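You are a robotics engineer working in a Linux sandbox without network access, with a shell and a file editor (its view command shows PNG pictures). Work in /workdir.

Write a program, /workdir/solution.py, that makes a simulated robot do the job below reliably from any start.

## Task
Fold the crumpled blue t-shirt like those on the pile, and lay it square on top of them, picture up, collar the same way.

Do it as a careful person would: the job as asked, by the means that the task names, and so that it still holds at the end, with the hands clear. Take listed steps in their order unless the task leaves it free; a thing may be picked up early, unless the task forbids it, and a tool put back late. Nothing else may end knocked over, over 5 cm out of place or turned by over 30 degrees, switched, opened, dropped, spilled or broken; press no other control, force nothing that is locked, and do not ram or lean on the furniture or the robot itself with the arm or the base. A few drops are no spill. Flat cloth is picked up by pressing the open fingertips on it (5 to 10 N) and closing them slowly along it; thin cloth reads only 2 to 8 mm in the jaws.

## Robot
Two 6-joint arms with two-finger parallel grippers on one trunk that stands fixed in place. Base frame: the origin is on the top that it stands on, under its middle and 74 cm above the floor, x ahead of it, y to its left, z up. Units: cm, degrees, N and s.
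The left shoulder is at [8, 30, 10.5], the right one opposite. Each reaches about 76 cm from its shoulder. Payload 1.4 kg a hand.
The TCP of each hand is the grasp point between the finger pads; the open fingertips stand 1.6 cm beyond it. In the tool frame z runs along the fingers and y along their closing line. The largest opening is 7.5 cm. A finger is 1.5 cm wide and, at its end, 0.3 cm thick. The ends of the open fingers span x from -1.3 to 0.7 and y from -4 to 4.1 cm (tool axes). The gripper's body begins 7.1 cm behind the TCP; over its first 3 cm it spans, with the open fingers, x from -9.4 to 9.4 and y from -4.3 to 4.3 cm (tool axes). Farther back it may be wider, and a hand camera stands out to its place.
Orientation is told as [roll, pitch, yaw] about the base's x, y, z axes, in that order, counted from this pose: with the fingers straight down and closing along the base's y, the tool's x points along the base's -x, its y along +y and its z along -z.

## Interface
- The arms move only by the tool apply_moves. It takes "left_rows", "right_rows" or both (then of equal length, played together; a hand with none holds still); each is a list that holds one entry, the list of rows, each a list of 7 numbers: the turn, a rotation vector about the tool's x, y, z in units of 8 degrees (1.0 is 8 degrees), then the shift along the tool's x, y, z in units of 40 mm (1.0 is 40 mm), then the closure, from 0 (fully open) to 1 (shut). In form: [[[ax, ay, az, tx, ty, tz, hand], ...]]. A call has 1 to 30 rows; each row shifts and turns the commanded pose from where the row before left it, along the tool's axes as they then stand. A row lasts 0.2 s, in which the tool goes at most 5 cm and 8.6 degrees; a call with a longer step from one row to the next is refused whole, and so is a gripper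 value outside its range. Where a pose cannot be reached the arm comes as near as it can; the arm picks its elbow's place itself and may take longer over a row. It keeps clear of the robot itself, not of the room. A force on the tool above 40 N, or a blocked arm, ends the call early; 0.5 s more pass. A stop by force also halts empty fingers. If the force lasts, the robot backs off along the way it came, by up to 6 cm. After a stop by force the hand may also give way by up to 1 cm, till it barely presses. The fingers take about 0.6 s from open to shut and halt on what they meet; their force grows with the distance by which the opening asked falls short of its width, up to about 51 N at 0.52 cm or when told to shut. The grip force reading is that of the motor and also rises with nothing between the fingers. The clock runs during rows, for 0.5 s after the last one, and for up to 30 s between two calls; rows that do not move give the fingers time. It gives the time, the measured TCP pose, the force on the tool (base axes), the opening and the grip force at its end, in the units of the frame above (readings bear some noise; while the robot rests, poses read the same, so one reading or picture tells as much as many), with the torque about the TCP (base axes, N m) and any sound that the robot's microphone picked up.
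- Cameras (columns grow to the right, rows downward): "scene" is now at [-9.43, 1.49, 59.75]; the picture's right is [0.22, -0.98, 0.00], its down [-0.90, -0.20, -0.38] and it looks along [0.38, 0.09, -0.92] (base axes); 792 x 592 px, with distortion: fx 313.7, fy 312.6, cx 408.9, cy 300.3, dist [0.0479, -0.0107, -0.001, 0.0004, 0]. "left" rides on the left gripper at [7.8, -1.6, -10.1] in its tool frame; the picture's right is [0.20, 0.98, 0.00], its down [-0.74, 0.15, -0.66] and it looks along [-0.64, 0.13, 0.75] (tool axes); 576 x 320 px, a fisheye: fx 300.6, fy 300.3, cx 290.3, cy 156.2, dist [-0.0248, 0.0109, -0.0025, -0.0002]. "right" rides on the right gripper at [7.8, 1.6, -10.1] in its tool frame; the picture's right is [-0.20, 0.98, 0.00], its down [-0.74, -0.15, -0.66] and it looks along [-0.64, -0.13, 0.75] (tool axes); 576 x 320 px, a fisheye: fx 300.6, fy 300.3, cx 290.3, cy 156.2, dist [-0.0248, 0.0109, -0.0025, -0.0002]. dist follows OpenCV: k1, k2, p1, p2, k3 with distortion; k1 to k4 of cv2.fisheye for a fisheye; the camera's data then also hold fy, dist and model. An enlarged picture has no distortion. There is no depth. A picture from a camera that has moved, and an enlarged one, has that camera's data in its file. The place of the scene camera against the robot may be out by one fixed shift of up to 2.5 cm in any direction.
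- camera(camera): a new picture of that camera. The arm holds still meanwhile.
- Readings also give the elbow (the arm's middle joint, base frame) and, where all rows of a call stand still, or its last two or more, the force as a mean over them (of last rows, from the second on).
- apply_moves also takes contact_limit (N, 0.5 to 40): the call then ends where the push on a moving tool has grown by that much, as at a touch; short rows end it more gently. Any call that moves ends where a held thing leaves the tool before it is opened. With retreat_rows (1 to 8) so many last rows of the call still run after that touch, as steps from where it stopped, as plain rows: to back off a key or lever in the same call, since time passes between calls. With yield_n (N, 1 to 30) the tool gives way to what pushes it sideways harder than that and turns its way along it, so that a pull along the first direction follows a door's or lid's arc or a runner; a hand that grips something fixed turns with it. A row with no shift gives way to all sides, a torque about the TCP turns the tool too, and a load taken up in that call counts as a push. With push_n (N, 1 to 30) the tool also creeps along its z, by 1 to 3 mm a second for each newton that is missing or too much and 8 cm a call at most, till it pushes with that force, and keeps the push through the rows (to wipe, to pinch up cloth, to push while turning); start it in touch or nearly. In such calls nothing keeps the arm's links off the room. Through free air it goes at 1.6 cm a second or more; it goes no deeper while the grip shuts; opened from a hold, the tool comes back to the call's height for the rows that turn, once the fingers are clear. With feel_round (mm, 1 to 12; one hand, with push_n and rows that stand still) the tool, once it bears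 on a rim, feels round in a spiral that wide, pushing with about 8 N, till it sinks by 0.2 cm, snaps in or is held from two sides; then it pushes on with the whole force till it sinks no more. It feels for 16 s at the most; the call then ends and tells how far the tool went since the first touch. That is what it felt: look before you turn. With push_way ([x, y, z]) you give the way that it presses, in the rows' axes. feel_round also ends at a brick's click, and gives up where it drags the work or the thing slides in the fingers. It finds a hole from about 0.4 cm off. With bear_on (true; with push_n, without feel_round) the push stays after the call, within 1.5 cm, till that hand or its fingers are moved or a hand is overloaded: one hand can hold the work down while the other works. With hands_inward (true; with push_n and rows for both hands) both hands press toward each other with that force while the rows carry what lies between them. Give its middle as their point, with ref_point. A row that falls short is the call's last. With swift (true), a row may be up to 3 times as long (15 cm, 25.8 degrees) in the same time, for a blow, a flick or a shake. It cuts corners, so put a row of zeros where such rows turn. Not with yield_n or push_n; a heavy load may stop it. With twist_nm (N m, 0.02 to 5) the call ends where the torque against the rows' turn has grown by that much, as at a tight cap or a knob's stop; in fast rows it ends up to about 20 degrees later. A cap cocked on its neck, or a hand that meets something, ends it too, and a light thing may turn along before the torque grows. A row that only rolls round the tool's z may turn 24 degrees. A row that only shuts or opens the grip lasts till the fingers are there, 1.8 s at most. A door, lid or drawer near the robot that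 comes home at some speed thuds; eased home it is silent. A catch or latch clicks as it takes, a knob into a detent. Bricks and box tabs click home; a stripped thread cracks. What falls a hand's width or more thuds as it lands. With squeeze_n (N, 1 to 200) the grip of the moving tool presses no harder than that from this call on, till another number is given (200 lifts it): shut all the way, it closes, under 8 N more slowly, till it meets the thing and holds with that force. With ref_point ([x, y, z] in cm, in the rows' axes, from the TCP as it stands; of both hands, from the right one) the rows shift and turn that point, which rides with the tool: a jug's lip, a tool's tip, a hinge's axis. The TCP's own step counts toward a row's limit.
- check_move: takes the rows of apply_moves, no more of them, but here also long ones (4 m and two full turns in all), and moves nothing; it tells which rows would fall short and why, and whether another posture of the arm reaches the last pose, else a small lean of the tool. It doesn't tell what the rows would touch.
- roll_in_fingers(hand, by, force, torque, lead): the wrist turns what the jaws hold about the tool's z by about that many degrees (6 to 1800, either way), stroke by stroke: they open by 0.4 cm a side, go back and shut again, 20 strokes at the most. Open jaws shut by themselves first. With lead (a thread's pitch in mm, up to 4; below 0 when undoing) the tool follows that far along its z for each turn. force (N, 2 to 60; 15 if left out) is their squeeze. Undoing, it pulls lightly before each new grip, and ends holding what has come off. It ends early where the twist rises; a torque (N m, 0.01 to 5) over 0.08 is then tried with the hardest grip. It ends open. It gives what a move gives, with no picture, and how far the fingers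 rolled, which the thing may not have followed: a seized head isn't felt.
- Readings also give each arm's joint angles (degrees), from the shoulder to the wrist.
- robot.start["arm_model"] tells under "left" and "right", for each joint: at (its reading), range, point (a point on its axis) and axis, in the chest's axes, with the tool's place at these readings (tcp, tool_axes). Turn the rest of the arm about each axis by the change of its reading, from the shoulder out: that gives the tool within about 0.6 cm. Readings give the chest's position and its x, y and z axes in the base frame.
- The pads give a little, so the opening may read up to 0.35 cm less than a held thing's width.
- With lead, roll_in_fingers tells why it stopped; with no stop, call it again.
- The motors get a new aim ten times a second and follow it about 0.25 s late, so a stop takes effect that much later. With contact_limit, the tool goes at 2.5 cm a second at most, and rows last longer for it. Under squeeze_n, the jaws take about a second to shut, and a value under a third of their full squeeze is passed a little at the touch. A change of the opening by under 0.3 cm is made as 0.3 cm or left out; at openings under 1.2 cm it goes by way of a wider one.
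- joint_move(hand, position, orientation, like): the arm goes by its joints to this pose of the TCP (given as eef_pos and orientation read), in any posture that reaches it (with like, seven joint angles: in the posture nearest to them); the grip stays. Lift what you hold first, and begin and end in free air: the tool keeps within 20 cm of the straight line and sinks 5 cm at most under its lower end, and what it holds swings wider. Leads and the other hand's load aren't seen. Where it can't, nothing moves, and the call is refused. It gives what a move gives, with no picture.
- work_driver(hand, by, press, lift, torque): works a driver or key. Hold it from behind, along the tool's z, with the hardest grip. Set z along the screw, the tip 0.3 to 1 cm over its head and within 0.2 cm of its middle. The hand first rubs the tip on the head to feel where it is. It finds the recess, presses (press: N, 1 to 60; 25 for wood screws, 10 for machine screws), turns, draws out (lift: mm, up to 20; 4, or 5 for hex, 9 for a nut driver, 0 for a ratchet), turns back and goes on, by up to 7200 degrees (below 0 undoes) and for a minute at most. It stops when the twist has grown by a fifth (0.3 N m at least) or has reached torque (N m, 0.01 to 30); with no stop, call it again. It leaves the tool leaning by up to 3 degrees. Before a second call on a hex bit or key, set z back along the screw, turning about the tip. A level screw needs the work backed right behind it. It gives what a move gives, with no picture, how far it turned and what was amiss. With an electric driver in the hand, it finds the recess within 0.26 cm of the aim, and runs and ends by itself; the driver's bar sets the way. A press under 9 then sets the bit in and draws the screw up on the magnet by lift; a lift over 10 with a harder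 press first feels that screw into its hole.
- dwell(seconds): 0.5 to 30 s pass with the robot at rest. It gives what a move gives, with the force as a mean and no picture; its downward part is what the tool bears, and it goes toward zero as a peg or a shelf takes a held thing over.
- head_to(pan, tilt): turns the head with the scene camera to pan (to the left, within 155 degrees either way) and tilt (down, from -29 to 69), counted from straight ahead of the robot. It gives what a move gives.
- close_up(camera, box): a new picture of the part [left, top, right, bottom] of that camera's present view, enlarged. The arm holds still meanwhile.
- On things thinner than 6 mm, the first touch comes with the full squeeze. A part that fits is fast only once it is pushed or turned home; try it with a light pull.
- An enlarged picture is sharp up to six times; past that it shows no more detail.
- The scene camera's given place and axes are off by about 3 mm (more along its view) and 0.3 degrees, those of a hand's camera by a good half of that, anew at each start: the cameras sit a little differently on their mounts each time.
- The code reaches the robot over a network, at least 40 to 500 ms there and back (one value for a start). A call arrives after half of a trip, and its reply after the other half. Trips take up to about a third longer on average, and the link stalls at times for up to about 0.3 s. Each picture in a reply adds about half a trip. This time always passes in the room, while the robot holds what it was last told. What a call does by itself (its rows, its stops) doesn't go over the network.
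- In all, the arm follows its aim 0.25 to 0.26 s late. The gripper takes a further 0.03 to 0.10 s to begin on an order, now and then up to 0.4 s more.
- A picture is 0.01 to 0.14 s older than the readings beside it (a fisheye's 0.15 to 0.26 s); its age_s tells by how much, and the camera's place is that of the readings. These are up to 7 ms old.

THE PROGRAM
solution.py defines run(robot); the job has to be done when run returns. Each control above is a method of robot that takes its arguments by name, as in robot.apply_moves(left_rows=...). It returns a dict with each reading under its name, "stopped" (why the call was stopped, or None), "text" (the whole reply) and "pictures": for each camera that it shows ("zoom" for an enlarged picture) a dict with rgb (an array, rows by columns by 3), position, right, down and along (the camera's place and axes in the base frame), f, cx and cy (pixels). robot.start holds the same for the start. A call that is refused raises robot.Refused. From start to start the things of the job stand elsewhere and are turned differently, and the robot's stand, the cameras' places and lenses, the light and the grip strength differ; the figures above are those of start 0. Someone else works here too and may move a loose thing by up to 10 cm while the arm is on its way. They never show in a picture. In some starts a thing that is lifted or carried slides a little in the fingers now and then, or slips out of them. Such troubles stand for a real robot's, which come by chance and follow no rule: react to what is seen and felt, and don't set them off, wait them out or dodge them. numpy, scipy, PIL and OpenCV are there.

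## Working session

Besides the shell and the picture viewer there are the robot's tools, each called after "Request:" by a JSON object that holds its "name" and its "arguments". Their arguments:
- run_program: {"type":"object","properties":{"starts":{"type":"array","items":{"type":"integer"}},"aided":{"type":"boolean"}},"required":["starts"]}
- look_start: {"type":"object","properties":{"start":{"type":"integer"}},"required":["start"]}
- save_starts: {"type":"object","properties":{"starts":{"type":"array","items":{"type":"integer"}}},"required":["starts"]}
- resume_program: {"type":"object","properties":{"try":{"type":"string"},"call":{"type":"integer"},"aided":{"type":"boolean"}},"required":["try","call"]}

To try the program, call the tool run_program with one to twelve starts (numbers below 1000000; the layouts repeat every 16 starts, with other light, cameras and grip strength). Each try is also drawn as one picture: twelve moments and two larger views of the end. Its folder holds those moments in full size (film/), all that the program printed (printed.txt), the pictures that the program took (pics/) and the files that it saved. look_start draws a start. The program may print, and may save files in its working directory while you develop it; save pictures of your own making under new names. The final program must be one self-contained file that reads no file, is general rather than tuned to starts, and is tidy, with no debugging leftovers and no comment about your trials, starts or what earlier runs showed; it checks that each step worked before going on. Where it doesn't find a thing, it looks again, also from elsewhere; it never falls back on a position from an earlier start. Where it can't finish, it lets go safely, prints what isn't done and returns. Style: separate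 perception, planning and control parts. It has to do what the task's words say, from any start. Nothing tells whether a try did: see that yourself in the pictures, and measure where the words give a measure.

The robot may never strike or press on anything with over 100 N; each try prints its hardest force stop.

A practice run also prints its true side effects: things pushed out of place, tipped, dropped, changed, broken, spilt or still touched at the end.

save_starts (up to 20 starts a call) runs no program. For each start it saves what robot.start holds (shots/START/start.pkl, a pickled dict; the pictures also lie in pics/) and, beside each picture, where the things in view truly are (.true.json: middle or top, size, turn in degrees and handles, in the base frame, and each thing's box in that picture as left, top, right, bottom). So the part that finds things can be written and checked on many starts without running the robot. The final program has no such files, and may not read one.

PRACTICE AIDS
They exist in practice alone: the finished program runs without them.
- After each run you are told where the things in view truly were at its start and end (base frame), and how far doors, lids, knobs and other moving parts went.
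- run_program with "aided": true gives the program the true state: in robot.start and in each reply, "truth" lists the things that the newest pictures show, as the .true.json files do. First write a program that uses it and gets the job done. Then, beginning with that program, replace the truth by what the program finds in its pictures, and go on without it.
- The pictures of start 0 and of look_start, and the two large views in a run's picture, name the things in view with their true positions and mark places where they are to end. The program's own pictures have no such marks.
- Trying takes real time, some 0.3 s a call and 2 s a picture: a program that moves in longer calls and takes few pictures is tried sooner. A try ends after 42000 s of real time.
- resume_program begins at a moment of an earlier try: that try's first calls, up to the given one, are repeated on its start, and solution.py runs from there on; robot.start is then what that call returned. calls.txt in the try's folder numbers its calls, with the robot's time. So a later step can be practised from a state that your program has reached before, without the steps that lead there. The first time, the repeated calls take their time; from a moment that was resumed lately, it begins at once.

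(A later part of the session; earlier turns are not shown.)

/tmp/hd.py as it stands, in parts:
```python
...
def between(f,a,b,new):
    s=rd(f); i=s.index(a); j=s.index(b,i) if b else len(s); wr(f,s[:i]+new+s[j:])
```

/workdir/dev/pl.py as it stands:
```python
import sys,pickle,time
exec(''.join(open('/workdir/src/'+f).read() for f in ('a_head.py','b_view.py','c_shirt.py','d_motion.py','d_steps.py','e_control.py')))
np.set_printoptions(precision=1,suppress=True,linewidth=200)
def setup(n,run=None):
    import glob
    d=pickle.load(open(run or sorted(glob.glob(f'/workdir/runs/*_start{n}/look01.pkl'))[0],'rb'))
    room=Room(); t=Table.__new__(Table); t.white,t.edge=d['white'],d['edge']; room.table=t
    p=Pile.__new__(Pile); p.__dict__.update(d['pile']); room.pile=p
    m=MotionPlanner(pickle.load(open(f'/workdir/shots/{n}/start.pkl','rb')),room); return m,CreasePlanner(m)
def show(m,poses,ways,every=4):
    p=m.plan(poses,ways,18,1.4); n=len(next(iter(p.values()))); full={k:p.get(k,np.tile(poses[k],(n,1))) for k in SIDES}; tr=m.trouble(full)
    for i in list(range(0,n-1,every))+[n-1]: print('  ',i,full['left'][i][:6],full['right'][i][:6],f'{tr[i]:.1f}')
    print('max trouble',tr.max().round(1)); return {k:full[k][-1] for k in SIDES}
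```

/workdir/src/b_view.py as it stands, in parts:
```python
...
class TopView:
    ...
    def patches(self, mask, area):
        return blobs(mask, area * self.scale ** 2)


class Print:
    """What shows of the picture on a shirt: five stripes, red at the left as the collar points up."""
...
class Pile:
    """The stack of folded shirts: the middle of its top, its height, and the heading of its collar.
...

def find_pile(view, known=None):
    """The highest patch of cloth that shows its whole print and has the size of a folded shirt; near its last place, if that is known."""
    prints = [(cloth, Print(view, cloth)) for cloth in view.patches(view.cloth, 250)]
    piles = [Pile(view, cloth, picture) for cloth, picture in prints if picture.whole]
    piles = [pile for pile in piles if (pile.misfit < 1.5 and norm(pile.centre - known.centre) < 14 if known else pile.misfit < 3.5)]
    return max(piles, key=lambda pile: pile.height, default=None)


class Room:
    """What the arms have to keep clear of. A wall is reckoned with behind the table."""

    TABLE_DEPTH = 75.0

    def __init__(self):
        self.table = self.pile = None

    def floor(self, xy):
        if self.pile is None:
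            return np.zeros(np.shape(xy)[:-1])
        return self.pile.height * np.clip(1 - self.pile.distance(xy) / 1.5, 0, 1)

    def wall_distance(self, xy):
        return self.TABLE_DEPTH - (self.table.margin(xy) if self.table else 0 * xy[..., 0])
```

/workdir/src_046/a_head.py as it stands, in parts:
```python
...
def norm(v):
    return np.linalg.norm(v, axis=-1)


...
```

```bash
cd /workdir; cat src/g_job.py; cat dev/mk.sh; cat dev/devtools.py; cat x.py dev/x.py 2>/dev/null
```

```text
# ======================================================================
# Control: the job
# ======================================================================

class Job:
    """Looks at the shirt, does the step that its state calls for, and looks again."""

    AREA = (0, -42), (88, 52)
    VIEWS = (0, 58), (8, 64), (-8, 54)
    STRIP_WIDTH = 17.4
    FULL_TRAIL = 39.0
    THICK = 0.62
    BOTH_LAYERS = 0.255
    ALL_LAYERS = 0.55
    WAIST_CREEP = {"left": (0.0, 0.0), "right": (0.3, 0.2)}
    LAST_RESTART, LAST_STEP = 1100.0, 1700.0

    def __init__(self, robot):
        self.eye, self.room = Eye(robot), Room()
        motion = MotionPlanner(robot.start, self.room)
        self.hands, self.steps, self.stacking = Hands(robot, motion), CreasePlanner(motion), StackPlanner(motion)
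        self.stage, self.ends, self.undone = "heap", None, ["the shirt is not folded and on the pile"]
        self.regrasps = self.swaps = self.misses = 0
        self.hangings = dict.fromkeys(SIDES, 0)

    def survey(self):
        """Finds the camera's true place, the table and the pile. Returns whether it did."""
        self.hands.park()
        for pose in self.VIEWS:
            self.eye.aim(*pose)
            if self.eye.calibrate():
                picture = self.eye.shoot(*self.AREA)
                self.room.table = self.room.table or Table(picture)
                self.room.pile = find_pile(TopView(picture, self.room.table, *self.AREA, 5, 0.0))
                if self.room.pile:
                    log("   pile", self.room.pile.centre, self.room.pile.up, self.room.pile.height, self.room.pile.misfit)  # DEV
                    return True
        return False

    def slide_once(self, centre, up):
        approach, squeeze, slide, leave, length = self.stacking.slide(centre, up)
        self.hands.move(approach, speed=16)
        self.room.pile = None
        try:
            self.hands.move(squeeze, speed=5)
            if self.hands.span() < length - 3:
                raise Setback("the pile is not between the hands")
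            self.hands.move(slide, speed=9, rest=2)
        except Setback:
            self.hands.part(5.0)
            raise
        self.hands.move(leave, speed=9)

    def slide_pile(self, centre, up):
        """Slides the pile to this place and heading. Returns whether it is then seen there."""
        for tries_left in range(4, -1, -1):
            if not self.survey():
                break
            if norm(self.room.pile.centre - centre) < 3 and abs(wrap(self.room.pile.up - up)) < 12:
                return True
            if tries_left:
                with contextlib.suppress(Setback):
                    self.slide_once(centre, up)
        return False

    def shirt_in(self, view):
        return next(iter(view.patches(view.cloth & ~self.room.pile.hides(view.xy, 0.8), 50)), None)

    def look(self):
        """Finds the pile again, and the shirt on the table; if need be, from other poses of the head."""
        for attempt, pose in enumerate(self.VIEWS):
            if attempt:
                self.eye.aim(*pose)
            view = TopView(self.eye.shoot(*self.AREA), self.room.table, *self.AREA, 5, 0.0)
            self.room.pile = find_pile(view, self.room.pile) or self.room.pile
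            cloth = self.shirt_in(view)
            if cloth is not None:
                low, high = view.xy[cloth].min(0) - 3, view.xy[cloth].max(0) + 3
                view = TopView(self.eye.shoot(low, high), self.room.table, low, high, 10, 0.4)
                cloth = self.shirt_in(view)
            if cloth is not None:
                sight = Sight(view, cloth, self.room)
                keep(self, sight)  # DEV
                return sight
        raise Setback("the shirt is not in view")

    def places(self):
        return {side: self.hands.pose[side][:2] for side in SIDES}

    def held(self):
        return [side for side in SIDES if self.hands.holds(side)]

    def let_go(self, sides=SIDES, away=(0.0, 0.0)):
        self.hands.release(sides, away=away)
        self.hands.park(sides)

    def take(self, grasps, width, thinnest=None, thickest=2.5):
        """Pinches the cloth and returns the places held. Where that fails, the hands let go and avoid these places next time."""
        try:
            places = self.hands.pinch(grasps, width, thinnest or {})
            if max(self.hands.width(side) for side in grasps) > thickest:
                raise Setback("the fingers caught too many layers")
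        except Setback:
            self.steps.failed += [xy for xy, _ in grasps.values()]
            self.hands.release(list(grasps))
            raise
        self.steps.failed.clear()
        self.hangings.update(dict.fromkeys(grasps, 0))
        return places

    def draw_out(self, side):
        """Draws the shirt out by the held end and takes the opposite end. A poor hold is then given up for the new one."""
        self.stage, self.regrasps = "heap", 0
        hang, lay = self.steps.trail(side, self.hands.pose[side])
        self.hands.move(hang, rest=3)
        self.hands.confirm([side])
        self.hands.move(lay, speed=18)
        self.hands.confirm([side])
        sight, held = self.look(), self.places()[side]
        grasp = self.steps.tail(OTHER[side], sight, held)
        mark(self, "tail", {OTHER[side]: grasp})  # DEV
        log("   trail", norm(sight.outline.points - held).max(), norm(grasp[0] - held))  # DEV
        self.take({OTHER[side]: grasp}, 3.2)
        poor = norm(sight.outline.points - held).max() < self.FULL_TRAIL or self.hands.width(side) > self.THICK
        self.swaps = (self.swaps + 1) % 3 if poor else 0
        if self.swaps:
            self.let_go([side])

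    def show_tail(self, lower):
        """Lets the shirt hang between the hands, lays it so that its lower edge shows, and looks at it."""
        self.hands.move(self.steps.hang(self.places()), speed=20)
        self.hands.stretch(44.0)
        self.hands.confirm()
        self.hands.move(self.steps.show_tail(norm(self.places()["left"] - self.places()["right"]), lower), speed=16)
        self.hands.confirm()
        return self.look()

    def hang_out(self):
        """Shows the lower edge. If that is the hem, both hands let go for it; else one hand does, for a better hold."""
        self.stage, sight = "heap", self.show_tail(0)
        hem = sight.hem(whole=False)
        if hem is not None and hem[:, 0].min() < 21.5:
            mark(self, "again", {})  # DEV
            sight = self.show_tail(min(25.5 - hem[:, 0].min(), 6))
            hem = sight.hem(whole=False)
        ends, self.regrasps = self.places(), self.regrasps + 1
        self.hangings = {side: count + 1 for side, count in self.hangings.items()}
        fruitless = [side for side in SIDES if self.hangings[side] >= 3][:1]
        mark(self, "held" if hem is None else "heldhem", {})  # DEV
        log("   depth", self.steps.depth(sight, ends).max(), hem)  # DEV
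        if hem is not None:
            self.let_go()
        elif self.steps.depth(sight, ends).max() > 11 and self.regrasps < 5:
            self.let_go(fruitless or [OTHER[self.steps.keeper(sight, ends)]])
        else:
            return self.let_go(fruitless or [max(SIDES, key=self.hands.width)])
        self.ends = ends

    def spread(self, grasps):
        hang, lay = self.steps.spread(self.take(grasps, 3.2))
        self.hands.move(hang, speed=18, rest=3)
        self.hands.confirm()
        self.hands.move(lay, speed=15)
        self.stage, self.misses = "laid out", 0
        self.let_go()

    def tuck(self, grasps, first):
        places = self.take(grasps, 4.6, {"right": self.BOTH_LAYERS})
        hang, lay, away = self.steps.tuck(places, self.STRIP_WIDTH, first)
        self.hands.move(hang, speed=14, rest=2)
        self.hands.confirm()
        self.hands.move(lay, speed=10)
        self.let_go(away=away)

    def halve(self, strip):
        grasps = self.steps.waist_grasps(strip)
        mark(self, "strip", grasps)  # DEV
        self.take({side: (xy - self.WAIST_CREEP[side], attitude) for side, (xy, attitude) in grasps.items()}, 7.0, dict.fromkeys(SIDES, self.BOTH_LAYERS))
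        lift, roll = self.steps.halve(strip)
        self.hands.move(lift, speed=12, slack=(14, 11, 24), clearances=CLEARANCES[1:])
        self.hands.confirm()
        self.hands.move(roll, speed=10, slack=(14, 11, 24), clearances=CLEARANCES[1:])
        self.hands.release(width=3.0)
        self.hands.move({side: [goal(xy - back * unit(strip.up), self.hands.pose[side][2] + rise) for back, rise in ((0.6, 1.8), (4, 3.5))]
                         for side, xy in self.places().items()}, speed=10)
        self.hands.park()

    def clamp(self, packet, bite):
        """Takes the packet by its sides. Where the hands miss some of its layers, they let go again."""
        clamps = self.stacking.clamps(packet, bite)
        mark(self, "packet", clamps)  # DEV
        self.misses += 1
        try:
            self.hands.clamp(clamps)
            if min(self.hands.width(side) for side in SIDES) < self.ALL_LAYERS:
                raise Setback("the fingers missed some layers of the packet")
        except Setback:
            self.hands.unclamp()
            raise

    def stack(self, packet):
        """Lays the packet on the pile and smooths it."""
        bite = self.stacking.bite(packet, self.misses)
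        self.clamp(packet, bite)
        lift, carry, lay = self.stacking.stack(packet, bite)
        self.hands.move(lift, speed=12, rest=2)
        self.hands.confirm()
        self.hands.move(carry, speed=16, rest=3)
        self.hands.confirm()
        self.hands.move(lay, speed=11, rest=2)
        self.stage = "stacked"
        self.hands.unclamp()
        self.hands.move({side: [goal(z=self.room.pile.height + 9)] for side in SIDES}, speed=12)
        for ways in self.stacking.strokes():
            self.hands.stroke(ways)
        self.hands.move({side: [goal(z=self.room.pile.height + 13)] for side in SIDES})
        self.hands.park()

    def review(self):
        """Checks the shirt on the pile. One that does not lie well within the limits is taken off again, while there is time to fold it anew."""
        pile = self.room.pile
        low, high = pile.centre - 22, pile.centre + 22
        self.eye.shoot(*self.AREA)  # DEV
        stacked = Stacked(TopView(self.eye.shoot(low, high), self.room.table, low, high, 10, pile.height + FOLDED_HEIGHT), pile)
        keep(self, None); mark(self, "review", {}); log("   fault", stacked.fault(0.7), vars(stacked), vars(stacked.print)); inspect(self)  # DEV
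        time_used = self.hands.reading["t"] / self.LAST_RESTART
        if time_used < 1 and stacked.fault(0.7 + 0.3 * time_used ** 2):
            side, grasp = self.steps.off_pile()
            mark(self, "off", {side: grasp})  # DEV
            self.take({side: grasp}, 3.5)
            self.stage = "heap"
        else:
            self.stage, fault = "over", stacked.fault(1.0)
            self.undone = [f"the shirt is on the pile, but {fault}"] if fault else []

    def fold(self, sight):
        """Does the next step of the folding, if the shirt lies well for one. Returns whether it did."""
        figure = Figure(sight)
        strip = figure.strip(self.STRIP_WIDTH)
        if strip:
            self.halve(strip)
            return True
        packet = figure.near is None and self.misses < 2 and figure.packet()
        if packet:
            self.stack(packet)
            return True
        line = figure.fold_line()
        grasps = line and self.steps.fold_grasps(line, figure.near is None)
        if grasps:
            mark(self, "tuck", grasps)  # DEV
            self.tuck(grasps, figure.near is None)
        return bool(grasps)

    def advance(self):
        """Does the one step that the hands' holds and the shirt's look call for."""
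        held, ends, self.ends = self.held(), self.ends, None
        if len(held) == 2:
            return self.hang_out()
        if held and not ends:
            return self.draw_out(held[0])
        if self.stage == "stacked":
            return self.review()
        sight = self.look()
        if not held and sight.print.whole and self.fold(sight):
            return
        hem = sight.hem()
        grasps = hem is not None and not self.steps.failed and self.steps.hem_grasps(hem)
        if grasps:
            mark(self, "hem", grasps)  # DEV
            return self.let_go(held) if held else self.spread(grasps)
        if ends:
            grasps = self.steps.apex(sight, ends, held)
            mark(self, "apex", grasps)  # DEV
            return self.take(grasps, 3.2)
        side, grasp = self.steps.loose_end(sight, self.stage == "laid out")
        mark(self, "loose", {side: grasp})  # DEV
        self.take({side: grasp}, 3.5, thickest=2.5 if self.steps.failed or self.stage != "heap" else self.THICK)

    def recover(self, again):
        """After a setback the empty hands go out of the way; after two in a row, both hands put down what they hold."""
        held = self.held() if again else []
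        if held:
            self.hands.lower(held)
        sides = [side for side in SIDES if again or self.stage == "stacked" or not self.hands.holds(side)]
        if sides:
            self.let_go(sides)

    def work(self):
        setbacks = 0
        while self.stage != "over" and self.hands.reading["t"] < self.LAST_STEP and setbacks < 8:
            if enough(self): mark(self, "end", {}); return  # DEV
            try:
                if setbacks:
                    self.recover(setbacks > 1)
                self.advance()
                setbacks = 0
            except Setback as setback:
                log("SETBACK", setback)  # DEV
                setbacks += 1
        if self.stage != "over":
            with contextlib.suppress(Setback):
                self.recover(True)

    def do(self):
        """Does the whole job. A pile that stands badly is slid to a handy place for the while."""
        if not self.survey():
            return self.undone.append("the pile of folded shirts was not found")
        home = self.room.pile
        if self.stacking.pile_is_handy():
            return self.work()
        if self.slide_pile(*self.stacking.HANDY_PLACE):
            self.work()
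        if not self.slide_pile(home.centre, home.up):
            self.undone.append("the pile was not seen back in its place")


def run(robot):
    job = Job(robot)
    restore(job)  # DEV
    try:
        job.do()
    except Setback as setback:
        job.undone.append(str(setback))
    print(f"Not done: {'; '.join(job.undone)}." if job.undone else "Done: the shirt lies folded on the pile.")
#!/bin/bash
# mk.sh limit [extra.py] [try]
cd /workdir/dev
{ cat ../src/a_head.py ../src/b_view.py ../src/c_shirt.py ../src/d_motion.py ../src/d_steps.py ../src/e_control.py ../src/g_job.py devtools.py; echo "STEPS = 40"; echo "LIMIT = $1"
if [ -n "$3" ]; then echo "STATES = {"; cat ../runs/$3/states.txt; echo "}"
python3 - <<PY
import pickle,numpy as np,glob
n="$3".split('_')[1]
f=sorted(glob.glob('../runs/$3/look01.pkl'))[0]
print("OLD_PILE =", {k:(v.tolist() if isinstance(v,np.ndarray) else float(v)) for k,v in pickle.load(open(f,'rb'))['pile'].items()})
print("OLD_EDGE =", pickle.load(open(f,'rb'))['edge'].tolist())
PY
fi; if [ -n "$2" ]; then cat $2; fi; } > ../solution.py; python3 -m py_compile ../solution.py; date
import time, json, pickle
np.set_printoptions(precision=1, suppress=True, linewidth=220)
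T0 = time.time()
def log(*a):
    with open("log.txt", "a") as f: print(*a, file=f)
def truth(h):
    t = h.reading.get('truth')
    if t:
        t = t['things'] if isinstance(t, dict) else t
        x = [x for x in t if x['name'] == 'blue t-shirt']
        if x: h.sh = x[0]
    return getattr(h, 'sh', None)
def trace(h):
    import traceback
    a = h.reading
    names = [f.name for f in traceback.extract_stack()[:-2] if f.filename.endswith('solution.py')][-2:]
    L = f"[{'>'.join(names)}] t={a['t']} w={time.time()-T0:.0f} " + (f"STOP {a['stopped']} " if a['stopped'] else "")
    for k in SIDES:
        L += f"| {k[0]} {h.position(k)} e{h.position(k) - h.pose[k][:3]} a{h.pose[k][3:6].round().astype(int)} F{a[k + '_force'][2]} w{a[k + '_gripper_width']} "
    x = truth(h)
    t_ = h.reading.get('truth')
    if t_ and P.get("piles"): L += " PILE " + str([(q['centre'], q['yaw']) for q in (t_['things'] if isinstance(t_, dict) else t_) if q['name'].startswith('folded')])
    if x: L += f"\n      H{x['own_corners'][:2]} S{x['own_corners'][2:]} N{x['neck']} open {x['lies_open']} top {x['top_z']} C{x['corners']}".replace(", ", ",")
    log(L)
    extra = [l for l in a["text"].split("\n") if not l.startswith(("t:", "left_", "right_", "chest", "head pan", "left joints allow", "right joints allow"))]
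    if any(extra): log("   TEXT", extra, a.get("left_joint angles"), a.get("right_joint angles"))
    with open("states.txt", "a") as f: print(repr(str(a["t"])), ":", {k: h.pose[k].round(4).tolist() for k in SIDES}, ",", file=f)
def audit(h, paths):
    n = len(next(iter(paths.values())))
    tr = h.planner.trouble({k: paths.get(k, np.tile(h.pose[k], (n, 1))) for k in SIDES})
    if tr.max() > 0.6: log(f"   audit trouble {tr.max():.1f} at row {tr.argmax()} of {n}")
def restore(job):
    h = job.hands; st = globals().get("STATES", {})
    ts = [t for t in st if float(t) <= h.reading.get("t", 0) + 1e-6]
    if ts:
        t = max(ts, key=float)
        for k in SIDES:
            h.pose[k] = np.array(st[t][k])
            if globals().get("OLD_TCP"): h.pose[k][:3] += TIP * tool_axes(h.pose[k][3:6])[:, 2]
        log("state restored", t)
    if "OLD_PILE" in globals():
        old = Pile.__new__(Pile); old.__dict__.update({k: np.array(v) if isinstance(v, list) else v for k, v in OLD_PILE.items()})
        real = find_pile
        globals()["find_pile"] = lambda view, known=None: real(view, known or old) or old
        init = Table.__init__
        def patched(self, picture): init(self, picture); self.edge = np.array(OLD_EDGE)
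        Table.__init__ = patched
    shoot = job.eye.shoot
    def spy(low, high):
        job.last = getattr(job, 'last', [])[-1:] + [(shoot(low, high), low, high)]; return job.last[-1][0]
    job.eye.shoot = spy
COUNT = [0]
class Done(Exception): pass
run0 = run
def run(robot):
    try: run0(robot)
    except Done: pass
def keep(job, sight):
    job.sight = sight; COUNT[0] += 1
    pickle.dump(dict(pics=job.last, white=job.room.table.white, edge=job.room.table.edge, pile=vars(job.room.pile), truth=truth(job.hands), t=job.hands.reading['t'], ends=getattr(job, 'ends', None)), open(f"look{COUNT[0]:02d}.pkl", "wb"))
def mark(job, label, grasps, sight=None):
    log("==", COUNT[0], label, {k: (np.asarray(g[0]), np.asarray(g[1])) for k, g in grasps.items()}, "t", job.hands.reading['t'])
    with open("marks.txt", "a") as f: print(json.dumps([COUNT[0], label, {k: [*map(float, g[0]), *map(float, g[1])] for k, g in grasps.items()}]), file=f)
    if label in P.get("stop", ()): raise Done()
def enough(job): return job.hands.reading['t'] - job.hands.robot.start.get('t', 0) > LIMIT

def snap(job):
    if P.get("snap", 1):
        xy = (job.hands.pose["left"][:2] + job.hands.pose["right"][:2]) / 2
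        job.hands.robot.camera(camera="scene")
P = dict(snap=0, inspect=0)

def inspect(job):
    h, pile = job.hands, job.room.pile
    u, v = pile.axes.T
    t = truth(h)
    if t: log("RESULT corners", ((np.array(t["corners"])[:, :2] - pile.centre) @ pile.axes).tolist(), "top", t["top_z"], t)
    job.eye.shoot(pile.centre - 15, pile.centre + 15)
    if not P.get("inspect", 1): return
    try:
        h.move({"right": [goal(pile.centre - 19 * u - 4 * v, 9, (pile.up - 90, 35, 0), 7.5)]}); h.robot.camera(camera="right")
        h.move({"right": [goal(pile.centre - 22 * v - 6 * u, 12, (pile.up - 30, 25, 0))]}); h.robot.camera(camera="right")
        h.park(["right"])
        h.move({"left": [goal(pile.centre + 19 * v - 2 * u, 10, (pile.up - 175, 25, 0), 7.5)]}); h.robot.camera(camera="left")
        h.park(["left"])
    except Setback as e: log("inspect", e)
P["piles"] = 1
def work(self):
    self.eye.shoot(*self.AREA); self.eye.robot.camera(camera="scene")
Job.work = work
```

```bash
cd /workdir; cut -c1-330 runs/047_start77/log.txt | head -40; ls runs/047_start77 runs/047_start77/pics runs/047_start77/film; cat /tmp/p1.py; cat /tmp/hd.py; cat shots/13/pics/*scene*.true.json | head -80
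```

```text
[park>move] t=2.9 w=2 | l [25.3 34.8 20.4] e[ 0.4  0.2 -0.1] a[14 20  0] F-0.1 w4.0 | r [ 25.9 -29.8  20.5] e[0.4 0.2 0. ] a[ 0 20  0] F0.7 w4.0  PILE []
      H[[27.7,-16.1,0.1],[29.3,-18.1,0.1]] S[[36.2,-16.4,0.1],[26.1,-23.4,0.7]] N[33.1,-11.0,1.0] open 0.23 top 6.8 C[[40.8,-10.6,0.2],[19.8,-11.1,2.7],[18.7,-21.3,1.2],[39.5,-22.8,1.2]]
[do>survey] t=3.9 w=3 | l [25.1 34.8 20.4] e[ 0.2  0.1 -0.1] a[14 20  0] F-1.1 w4.0 | r [ 25.9 -29.8  20.5] e[0.4 0.2 0. ] a[ 0 20  0] F0.9 w4.0  PILE []
      H[[27.7,-16.1,0.1],[29.3,-18.1,0.1]] S[[36.2,-16.4,0.1],[26.1,-23.4,0.7]] N[33.1,-11.0,1.0] open 0.23 top 6.8 C[[40.8,-10.6,0.2],[19.8,-11.1,2.7],[18.7,-21.3,1.2],[39.5,-22.8,1.2]]
[do>survey] t=4.9 w=3 | l [25.1 34.8 20.4] e[ 0.2  0.1 -0.1] a[14 20  0] F0.0 w4.0 | r [ 25.9 -29.9  20.5] e[0.4 0.1 0. ] a[ 0 20  0] F0.5 w4.0  PILE []
      H[[27.7,-16.1,0.1],[29.3,-18.1,0.1]] S[[36.2,-16.4,0.1],[26.1,-23.4,0.7]] N[33.1,-11.0,1.0] open 0.23 top 6.8 C[[40.8,-10.6,0.2],[19.8,-11.1,2.7],[18.7,-21.3,1.2],[39.5,-22.8,1.2]]
   pile [ 69.8 -15. ] 93.42574726213884 4.2 0.12722779606610388
   handy 73.57162306309921 93.09193727713895
   audit trouble 30.6 at row 0 of 8
[park>move] t=10.5 w=11 | l [25.2 30.2 20.2] e[-0.3  0.2 -0.3] a[ 1 21  7] F-1.1 w4.0 | r [ 25.8 -29.9  20.5] e[0.3 0.1 0. ] a[ 0 20  0] F1.2 w4.0  PILE []
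      H[[27.7,-16.1,0.1],[29.3,-18.1,0.1]] S[[36.2,-16.4,0.1],[26.1,-23.4,0.7]] N[33.1,-11.0,1.0] open 0.23 top 6.8 C[[40.8,-10.6,0.2],[19.8,-11.1,2.7],[18.7,-21.3,1.2],[39.5,-22.8,1.2]]
   pile [ 70.1 -15. ] 90.03204830071373 4.2 0.4026398796906918
[slide_once>move] t=18.9 w=20 | l [66.   0.1  0.6] e[0.4 0.1 1. ] a[-24  44  -8] F-0.1 w0.0 | r [ 65.8 -29.9   0.3] e[ 0.1 -0.   0.6] a[25 40 22] F-0.1 w0.0  PILE [([71.3, -15.0, 1.0], -1.0), ([70.5, -14.9, 3.1], 1.0)]
      H[[27.7,-16.1,0.1],[29.3,-18.1,0.1]] S[[36.2,-16.4,0.1],[26.1,-23.4,0.7]] N[33.1,-11.0,1.0] open 0.23 top 6.8 C[[40.8,-10.6,0.2],[19.8,-11.1,2.7],[18.7,-21.3,1.2],[39.5,-22.8,1.2]]
[slide_once>move] t=21.9 w=23 | l [66.  -5.1  0.1] e[0.3 0.9 0.5] a[-19  50 -11] F1.3 w0.0 | r [ 66.3 -26.3   0.3] e[ 0.7 -2.3  0.6] a[25 42 22] F3.6 w0.0  PILE [([71.5, -16.0, 3.1], 0.0), ([72.2, -15.3, 1.0], -4.0)]
      H[[27.7,-16.1,0.1],[29.3,-18.1,0.1]] S[[36.2,-16.4,0.1],[26.1,-23.4,0.7]] N[33.1,-11.0,1.0] open 0.23 top 6.8 C[[40.8,-10.6,0.2],[19.8,-11.1,2.7],[18.7,-21.3,1.2],[39.5,-22.8,1.2]]
[slide_once>move] t=28.4 w=32 | l [37.1 23.7  0.2] e[ 0.3 -0.2  0.1] a[15 40 -8] F-0.6 w0.0 | r [49.   9.9  0.5] e[ 0.7 -0.4  0.8] a[65 40 22] F0.6 w0.0  PILE [([73.9, -9.4, 3.1], -38.0), ([74.0, -9.8, 1.0], -35.0)]
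      H[[27.7,-16.1,0.1],[29.3,-18.1,0.1]] S[[36.2,-16.4,0.1],[26.1,-23.4,0.7]] N[33.1,-11.0,1.0] open 0.23 top 6.8 C[[40.8,-10.6,0.2],[19.8,-11.1,2.7],[18.7,-21.3,1.2],[39.5,-22.8,1.2]]
[slide_once>move] t=31.6 w=34 | l [32.2 29.3  9.6] e[-0.1 -0.  -0.5] a[15 40 -8] F-1.1 w0.0 | r [52.6  5.2  8.4] e[-0.2  0.3 -1.3] a[62 45 20] F-1.9 w0.0  PILE [([73.9, -9.4, 3.1], -38.0), ([74.0, -9.8, 1.0], -35.0)]
      H[[27.7,-16.1,0.1],[29.3,-18.1,0.1]] S[[36.2,-16.4,0.1],[26.1,-23.4,0.7]] N[33.1,-11.0,1.0] open 0.23 top 6.8 C[[40.8,-10.6,0.2],[19.8,-11.1,2.7],[18.7,-21.3,1.2],[39.5,-22.8,1.2]]
[park>move] t=36.2 w=37 | l [25.5 30.  20.3] e[ 0.   0.  -0.2] a[ 0 20  0] F-1.9 w4.0 | r [ 25.5 -29.6  20.2] e[-0.   0.4 -0.3] a[ 0 20  0] F-1.2 w4.0  PILE []
      H[[27.7,-16.1,0.1],[29.3,-18.1,0.1]] S[[36.2,-16.4,0.1],[26.1,-23.4,0.7]] N[33.1,-11.0,1.0] open 0.23 top 6.8 C[[40.8,-10.6,0.2],[19.8,-11.1,2.7],[18.7,-21.3,1.2],[39.5,-22.8,1.2]]
   pile [ 72.8 -10. ] 53.227282100853664 4.2 0.08290023424969059
   audit trouble 99.8 at row 30 of 38
   CHECK left hand would fall short: row 21, 22, 23, 24, 25, 26, 27, 28, 29 (row 21: the arm is stretched; short by 0.4 cm and 12.0 degrees; no clear posture reaches the last pose from here; it does with the tool turned by [-9.0, -28.0, -7.0] degrees about the base axes)
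   audit trouble 186.7 at row 29 of 38
   CHECK left hand would fall short: row 19, 20, 21, 22, 23, 24, 25, 26, 27, 28, 29, 30 (row 19: the arm is stretched; short by 0.6 cm and 2.0 degrees; no clear posture reaches the last pose from here; it does with the tool turned by [-8.0, -29.0, -5.0] degrees about the base axes)
   audit trouble 330.0 at row 33 of 42
   CHECK left hand would fall short: row 20, 21, 22, 23, 24, 25, 26, 27, 28, 29, 30 (row 20: the arm is stretched; short by 0.6 cm and 14.0 degrees; no clear posture reaches the last pose from here; it does with the tool turned by [-7.0, -29.0, -2.0] degrees about the base axes)
[slide_once>move] t=48.4 w=52 | l [77.7  5.1  0.4] e[-0.4  0.4 -1.4] a[-69  43  49] F-2.4 w0.0 | r [ 60.3 -19.2   2.9] e[0.1 0.  0.8] a[-12  36  22] F0.7 w0.0  PILE [([73.9, -9.4, 3.1], -38.0), ([74.0, -9.8, 1.0], -35.0)]
      H[[27.7,-16.1,0.1],[29.3,-18.1,0.1]] S[[36.2,-16.4,0.1],[26.1,-23.4,0.7]] N[33.1,-11.0,1.0] open 0.23 top 6.8 C[[40.8,-10.6,0.2],[19.8,-11.1,2.7],[18.7,-21.3,1.2],[39.5,-22.8,1.2]]
   TEXT ['left hand out of reach, approached as far as the arm can: row 27 (row 27: the arm is stretched; short by 0.5 cm and 7.0 degrees)'] [19.5, 84.9, 0.0, 16.6, 16.2, 78.8, -69.1] [7.4, 35.0, 0.0, 86.7, 16.4, 85.1, 28.4]
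[slide_once>move] t=49.4 w=53 | l [78.1  5.   2.8] e[-0.   0.3  1.2] a[-63  44  43] F1.5 w0.0 | r [ 60.3 -19.3   2.6] e[ 0.1 -0.   0.7] a[-12  36  22] F0.6 w0.0  PILE [([73.9, -9.4, 3.1], -38.0), ([74.0, -9.8, 1.0], -35.0)]
      H[[27.7,-16.1,0.1],[29.3,-18.1,0.1]] S[[36.2,-16.4,0.1],[26.1,-23.4,0.7]] N[33.1,-11.0,1.0] open 0.23 top 6.8 C[[40.8,-10.6,0.2],[19.8,-11.1,2.7],[18.7,-21.3,1.2],[39.5,-22.8,1.2]]
   TEXT ['left hand out of reach, approached as far as the arm can: row 1 (row 1: the arm is stretched; short by 0.1 cm and 7.0 degrees)'] [19.6, 82.7, 0.0, 17.6, 15.1, 79.1, -69.0] [7.4, 35.3, 0.0, 86.7, 16.4, 85.1, 28.4]
[slide_once>move] t=50.3 w=53 | l [77.5  5.2 -0.1] e[-0.6  0.5 -1.5] a[-58  45  37] F-2.1 w0.0 | r [ 60.2 -19.3   2. ] e[-0.  -0.1  0.2] a[-12  36  22] F0.5 w0.0  PILE [([73.9, -9.4, 3.1], -38.0), ([74.0, -9.8, 1.0], -35.0)]
      H[[27.7,-16.1,0.1],[29.3,-18.1,0.1]] S[[36.2,-16.4,0.1],[26.1,-23.4,0.7]] N[33.1,-11.0,1.0] open 0.23 top 6.8 C[[40.8,-10.6,0.2],[19.8,-11.1,2.7],[18.7,-21.3,1.2],[39.5,-22.8,1.2]]
   TEXT ['left hand out of reach, approached as far as the arm can: row 1 (row 1: the arm is stretched; short by 0.2 cm and 7.0 degrees)'] [19.6, 84.0, 0.0, 18.7, 15.7, 79.3, -68.6] [7.4, 35.9, 0.0, 86.7, 16.5, 85.1, 28.3]
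[slide_once>move] t=51.2 w=54 | l [78.2  5.   4.4] e[0.1 0.3 3.1] a[-52  47  31] F1.9 w0.0 | r [ 60.1 -19.3   2. ] e[-0.1 -0.1  0.4] a[-12  35  22] F0.4 w0.0  PILE [([73.9, -9.4, 3.1], -38.0), ([74.0, -9.8, 1.0], -35.0)]
      H[[27.7,-16.1,0.1],[29.3,-18.1,0.1]] S[[36.2,-16.4,0.1],[26.1,-23.4,0.7]] N[33.1,-11.0,1.0] open 0.23 top 6.8 C[[40.8,-10.6,0.2],[19.8,-11.1,2.7],[18.7,-21.3,1.2],[39.5,-22.8,1.2]]
runs/047_start77:
calls.txt
film
film.png
log.txt
pics
printed.txt
solution.py
states.txt

runs/047_start77/film:
00_0s.png
01_12s.png
02_28s.png
03_38s.png
04_62s.png
05_81s.png
06_100s.png
07_118s.png
08_138s.png
09_146s.png
10_166s.png
11_186s.png

runs/047_start77/pics:
000_left.json
000_left.png
000_right.json
000_right.png
000_scene.json
000_scene.png
007_scene.json
007_scene.png
008_zoom.json
008_zoom.png
009_zoom.json
009_zoom.png
014_scene.json
014_scene.png
015_zoom.json
015_zoom.png
016_zoom.json
016_zoom.png
031_scene.json
031_scene.png
032_zoom.json
032_zoom.png
033_zoom.json
033_zoom.png
053_scene.json
053_scene.png
054_zoom.json
054_zoom.png
055_zoom.json
055_zoom.png
068_scene.json
068_scene.png
069_zoom.json
069_zoom.png
070_zoom.json
070_zoom.png
083_scene.json
083_scene.png
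084_zoom.json
084_zoom.png
085_zoom.json
085_zoom.png
089_scene.json
089_scene.png
090_zoom.json
090_zoom.png
091_zoom.json
091_zoom.png
104_scene.json
104_scene.png
105_zoom.json
105_zoom.png
106_zoom.json
106_zoom.png
119_scene.json
119_scene.png
120_zoom.json
120_zoom.png
121_zoom.json
121_zoom.png
134_scene.json
134_scene.png
135_zoom.json
135_zoom.png
136_zoom.json
136_zoom.png
148_scene.json
148_scene.png
149_zoom.json
149_zoom.png
150_zoom.json
150_zoom.png
def log(*a): print(*a)
exec(open('/workdir/dev/pl.py').read())
def place(m,c,up):
    p=m.room.pile; p.centre=np.array(c,float); p.up=up; p.axes=turn2(up-90); p.height=4.2
for n,run,c,up in ((0,'046_start64',(42.7,21.7),136),(1,'046_start65',(46.2,25.2),136),(8,'046_start72',(53.3,32.3),136),(8,'046_start72',(54.3,33.3),139),(13,'041_start61',(70.5,-14.9),91),(13,'041_start61',(46,20),130),(13,'041_start61',(48,18),125)):
    m,_=setup(n,f'/workdir/runs/{run}/look01.pkl'); S=StackPlanner(m); place(m,c,up); print(c,S.pile_is_handy())
def parked(m): return {s:np.r_[m.models[s].base+19.5*unit(a),20.5,a,20,0,0.5] for s,a in (('left',14),('right',0))}
for (c,up),(c2,up2) in ((((70.5,-14.9),91),((46,20),130)),(((46,20),130),((70.5,-14.9),91))):
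    place(m,c,up); *parts,L=S.slide(np.array(c2,float),up2); poses=parked(m); pile=m.room.pile
    for i,w in enumerate(parts):
        print('part',i); m.room.pile=pile if i==0 else None
        poses=show(m,poses,w,5)
    m.room.pile=pile
import sys; sys.path.insert(0,'/workdir/dev')
import re
def rd(f): return open('/workdir/src/'+f).read()
def wr(f,s): open('/workdir/src/'+f,'w').write(s)
def sub(f,a,b):
    s=rd(f); assert s.count(a)==1,(f,a,s.count(a)); wr(f,s.replace(a,b))
def between(f,a,b,new):
    s=rd(f); i=s.index(a); j=s.index(b,i) if b else len(s); wr(f,s[:i]+new+s[j:])

{"time_s": 0.0, "things": [{"name": "blue t-shirt", "centre": [30.7, -16.6, 2.4], "corners": [[40.8, -10.6, 0.2], [19.8, -11.1, 2.7], [18.7, -21.3, 1.2], [39.5, -22.8, 1.2]], "top_z": 6.8, "own_corners": [[27.7, -16.1, 0.1], [29.3, -18.1, 0.1], [36.2, -16.4, 0.1], [26.1, -23.4, 0.7]], "lies_open": 0.23, "neck": [33.1, -11.0, 1.0], "box": [303, 280, 424, 392]}, {"name": "folded blue t-shirt", "centre": [70.5, -14.9, 3.1], "size": [18.9, 22.9, 2.1], "yaw": 1.0, "tilt": 0, "foot_top_z": [2.1, 4.2], "box": [218, 160, 334, 235]}, {"name": "folded blue t-shirt", "centre": [71.3, -15.0, 1.0], "size": [18.9, 22.9, 2.1], "yaw": -1.0, "tilt": 0, "foot_top_z": [-0.2, 2.2], "box": [236, 200, 335, 239]}]}
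```

```bash
cd /workdir; python3 - <<'E'
from PIL import Image
a=Image.open('runs/047_start77/pics/016_zoom.png'); print(a.size)
b=Image.open('runs/047_start77/film/01_12s.png'); print(b.size)
c=Image.open('runs/047_start77/film/02_28s.png')
W=1500
im=Image.new('RGB',(a.size[0]+b.size[0],max(a.size[1],2*b.size[1])))
im.paste(a,(0,0)); im.paste(b,(a.size[0],0)); im.paste(c,(a.size[0],b.size[1]))
im.thumbnail((1600,1100)); im.save('pics/t.png')
E
cat dev/pl.py
```

```text
(792, 588)
(640, 400)
import sys,pickle,time
exec(''.join(open('/workdir/src/'+f).read() for f in ('a_head.py','b_view.py','c_shirt.py','d_motion.py','d_steps.py','e_control.py')))
np.set_printoptions(precision=1,suppress=True,linewidth=200)
def setup(n,run=None):
    import glob
    d=pickle.load(open(run or sorted(glob.glob(f'/workdir/runs/*_start{n}/look01.pkl'))[0],'rb'))
    room=Room(); t=Table.__new__(Table); t.white,t.edge=d['white'],d['edge']; room.table=t
    p=Pile.__new__(Pile); p.__dict__.update(d['pile']); room.pile=p
    m=MotionPlanner(pickle.load(open(f'/workdir/shots/{n}/start.pkl','rb')),room); return m,CreasePlanner(m)
def show(m,poses,ways,every=4):
    p=m.plan(poses,ways,18,1.4); n=len(next(iter(p.values()))); full={k:p.get(k,np.tile(poses[k],(n,1))) for k in SIDES}; tr=m.trouble(full)
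    for i in list(range(0,n-1,every))+[n-1]: print('  ',i,full['left'][i][:6],full['right'][i][:6],f'{tr[i]:.1f}')
    print('max trouble',tr.max().round(1)); return {k:full[k][-1] for k in SIDES}
```

View /workdir/pics/t.png

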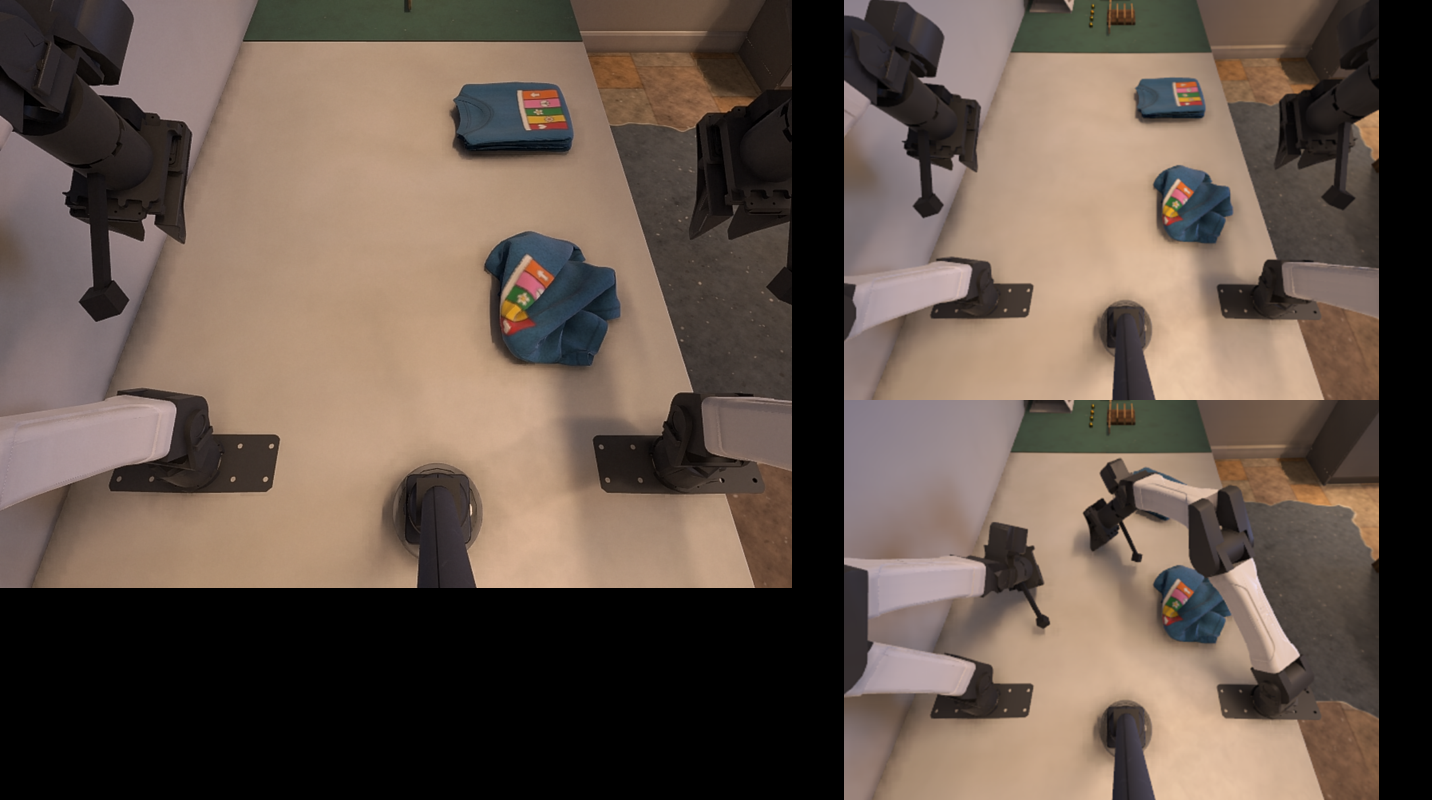

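Request:
{"name": "save_starts", "arguments": {"starts": [109,125,141,157,173,189,205,221,237,253,269,285]}}

```text
shots/109: start.pkl, pics/000_scene.true.json, pics/000_right.true.json, pics/000_left.true.json
shots/125: start.pkl, pics/000_scene.true.json, pics/000_right.true.json, pics/000_left.true.json
shots/141: start.pkl, pics/000_scene.true.json, pics/000_right.true.json, pics/000_left.true.json
shots/157: start.pkl, pics/000_scene.true.json, pics/000_right.true.json, pics/000_left.true.json
shots/173: start.pkl, pics/000_scene.true.json, pics/000_right.true.json, pics/000_left.true.json
shots/189: start.pkl, pics/000_scene.true.json, pics/000_right.true.json, pics/000_left.true.json
shots/205: start.pkl, pics/000_scene.true.json, pics/000_right.true.json, pics/000_left.true.json
shots/221: start.pkl, pics/000_scene.true.json, pics/000_right.true.json, pics/000_left.true.json
shots/237: start.pkl, pics/000_scene.true.json, pics/000_right.true.json, pics/000_left.true.json
shots/253: start.pkl, pics/000_scene.true.json, pics/000_right.true.json, pics/000_left.true.json
shots/269: start.pkl, pics/000_scene.true.json, pics/000_right.true.json, pics/000_left.true.json
shots/285: start.pkl, pics/000_scene.true.json, pics/000_right.true.json, pics/000_left.true.json
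```

```bash
cd /workdir; python3 - <<'E'
exec(open('/tmp/hd.py').read())
between('b_view.py','def find_pile','class Room','''def find_pile(view, known=None):
    """The patch of cloth with a whole print that best fits the size of a folded shirt; near its last place, if that is known."""
    prints = [(cloth, Print(view, cloth)) for cloth in view.patches(view.cloth, 250)]
    piles = [Pile(view, cloth, picture) for cloth, picture in prints if picture.whole]
    piles = [pile for pile in piles if (pile.misfit < 1.5 and norm(pile.centre - known.centre) < 14 if known else pile.misfit < 3.0)]
    return min(piles, key=lambda pile: pile.misfit, default=None)


''')
E
grep -n "def find_pile" -A8 src/b_view.py
```

```text
179:def find_pile(view, known=None):
180-    """The patch of cloth with a whole print that best fits the size of a folded shirt; near its last place, if that is known."""
181-    prints = [(cloth, Print(view, cloth)) for cloth in view.patches(view.cloth, 250)]
182-    piles = [Pile(view, cloth, picture) for cloth, picture in prints if picture.whole]
183-    piles = [pile for pile in piles if (pile.misfit < 1.5 and norm(pile.centre - known.centre) < 14 if known else pile.misfit < 3.0)]
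184-    return min(piles, key=lambda pile: pile.misfit, default=None)
185-
186-
187-class Room:
```

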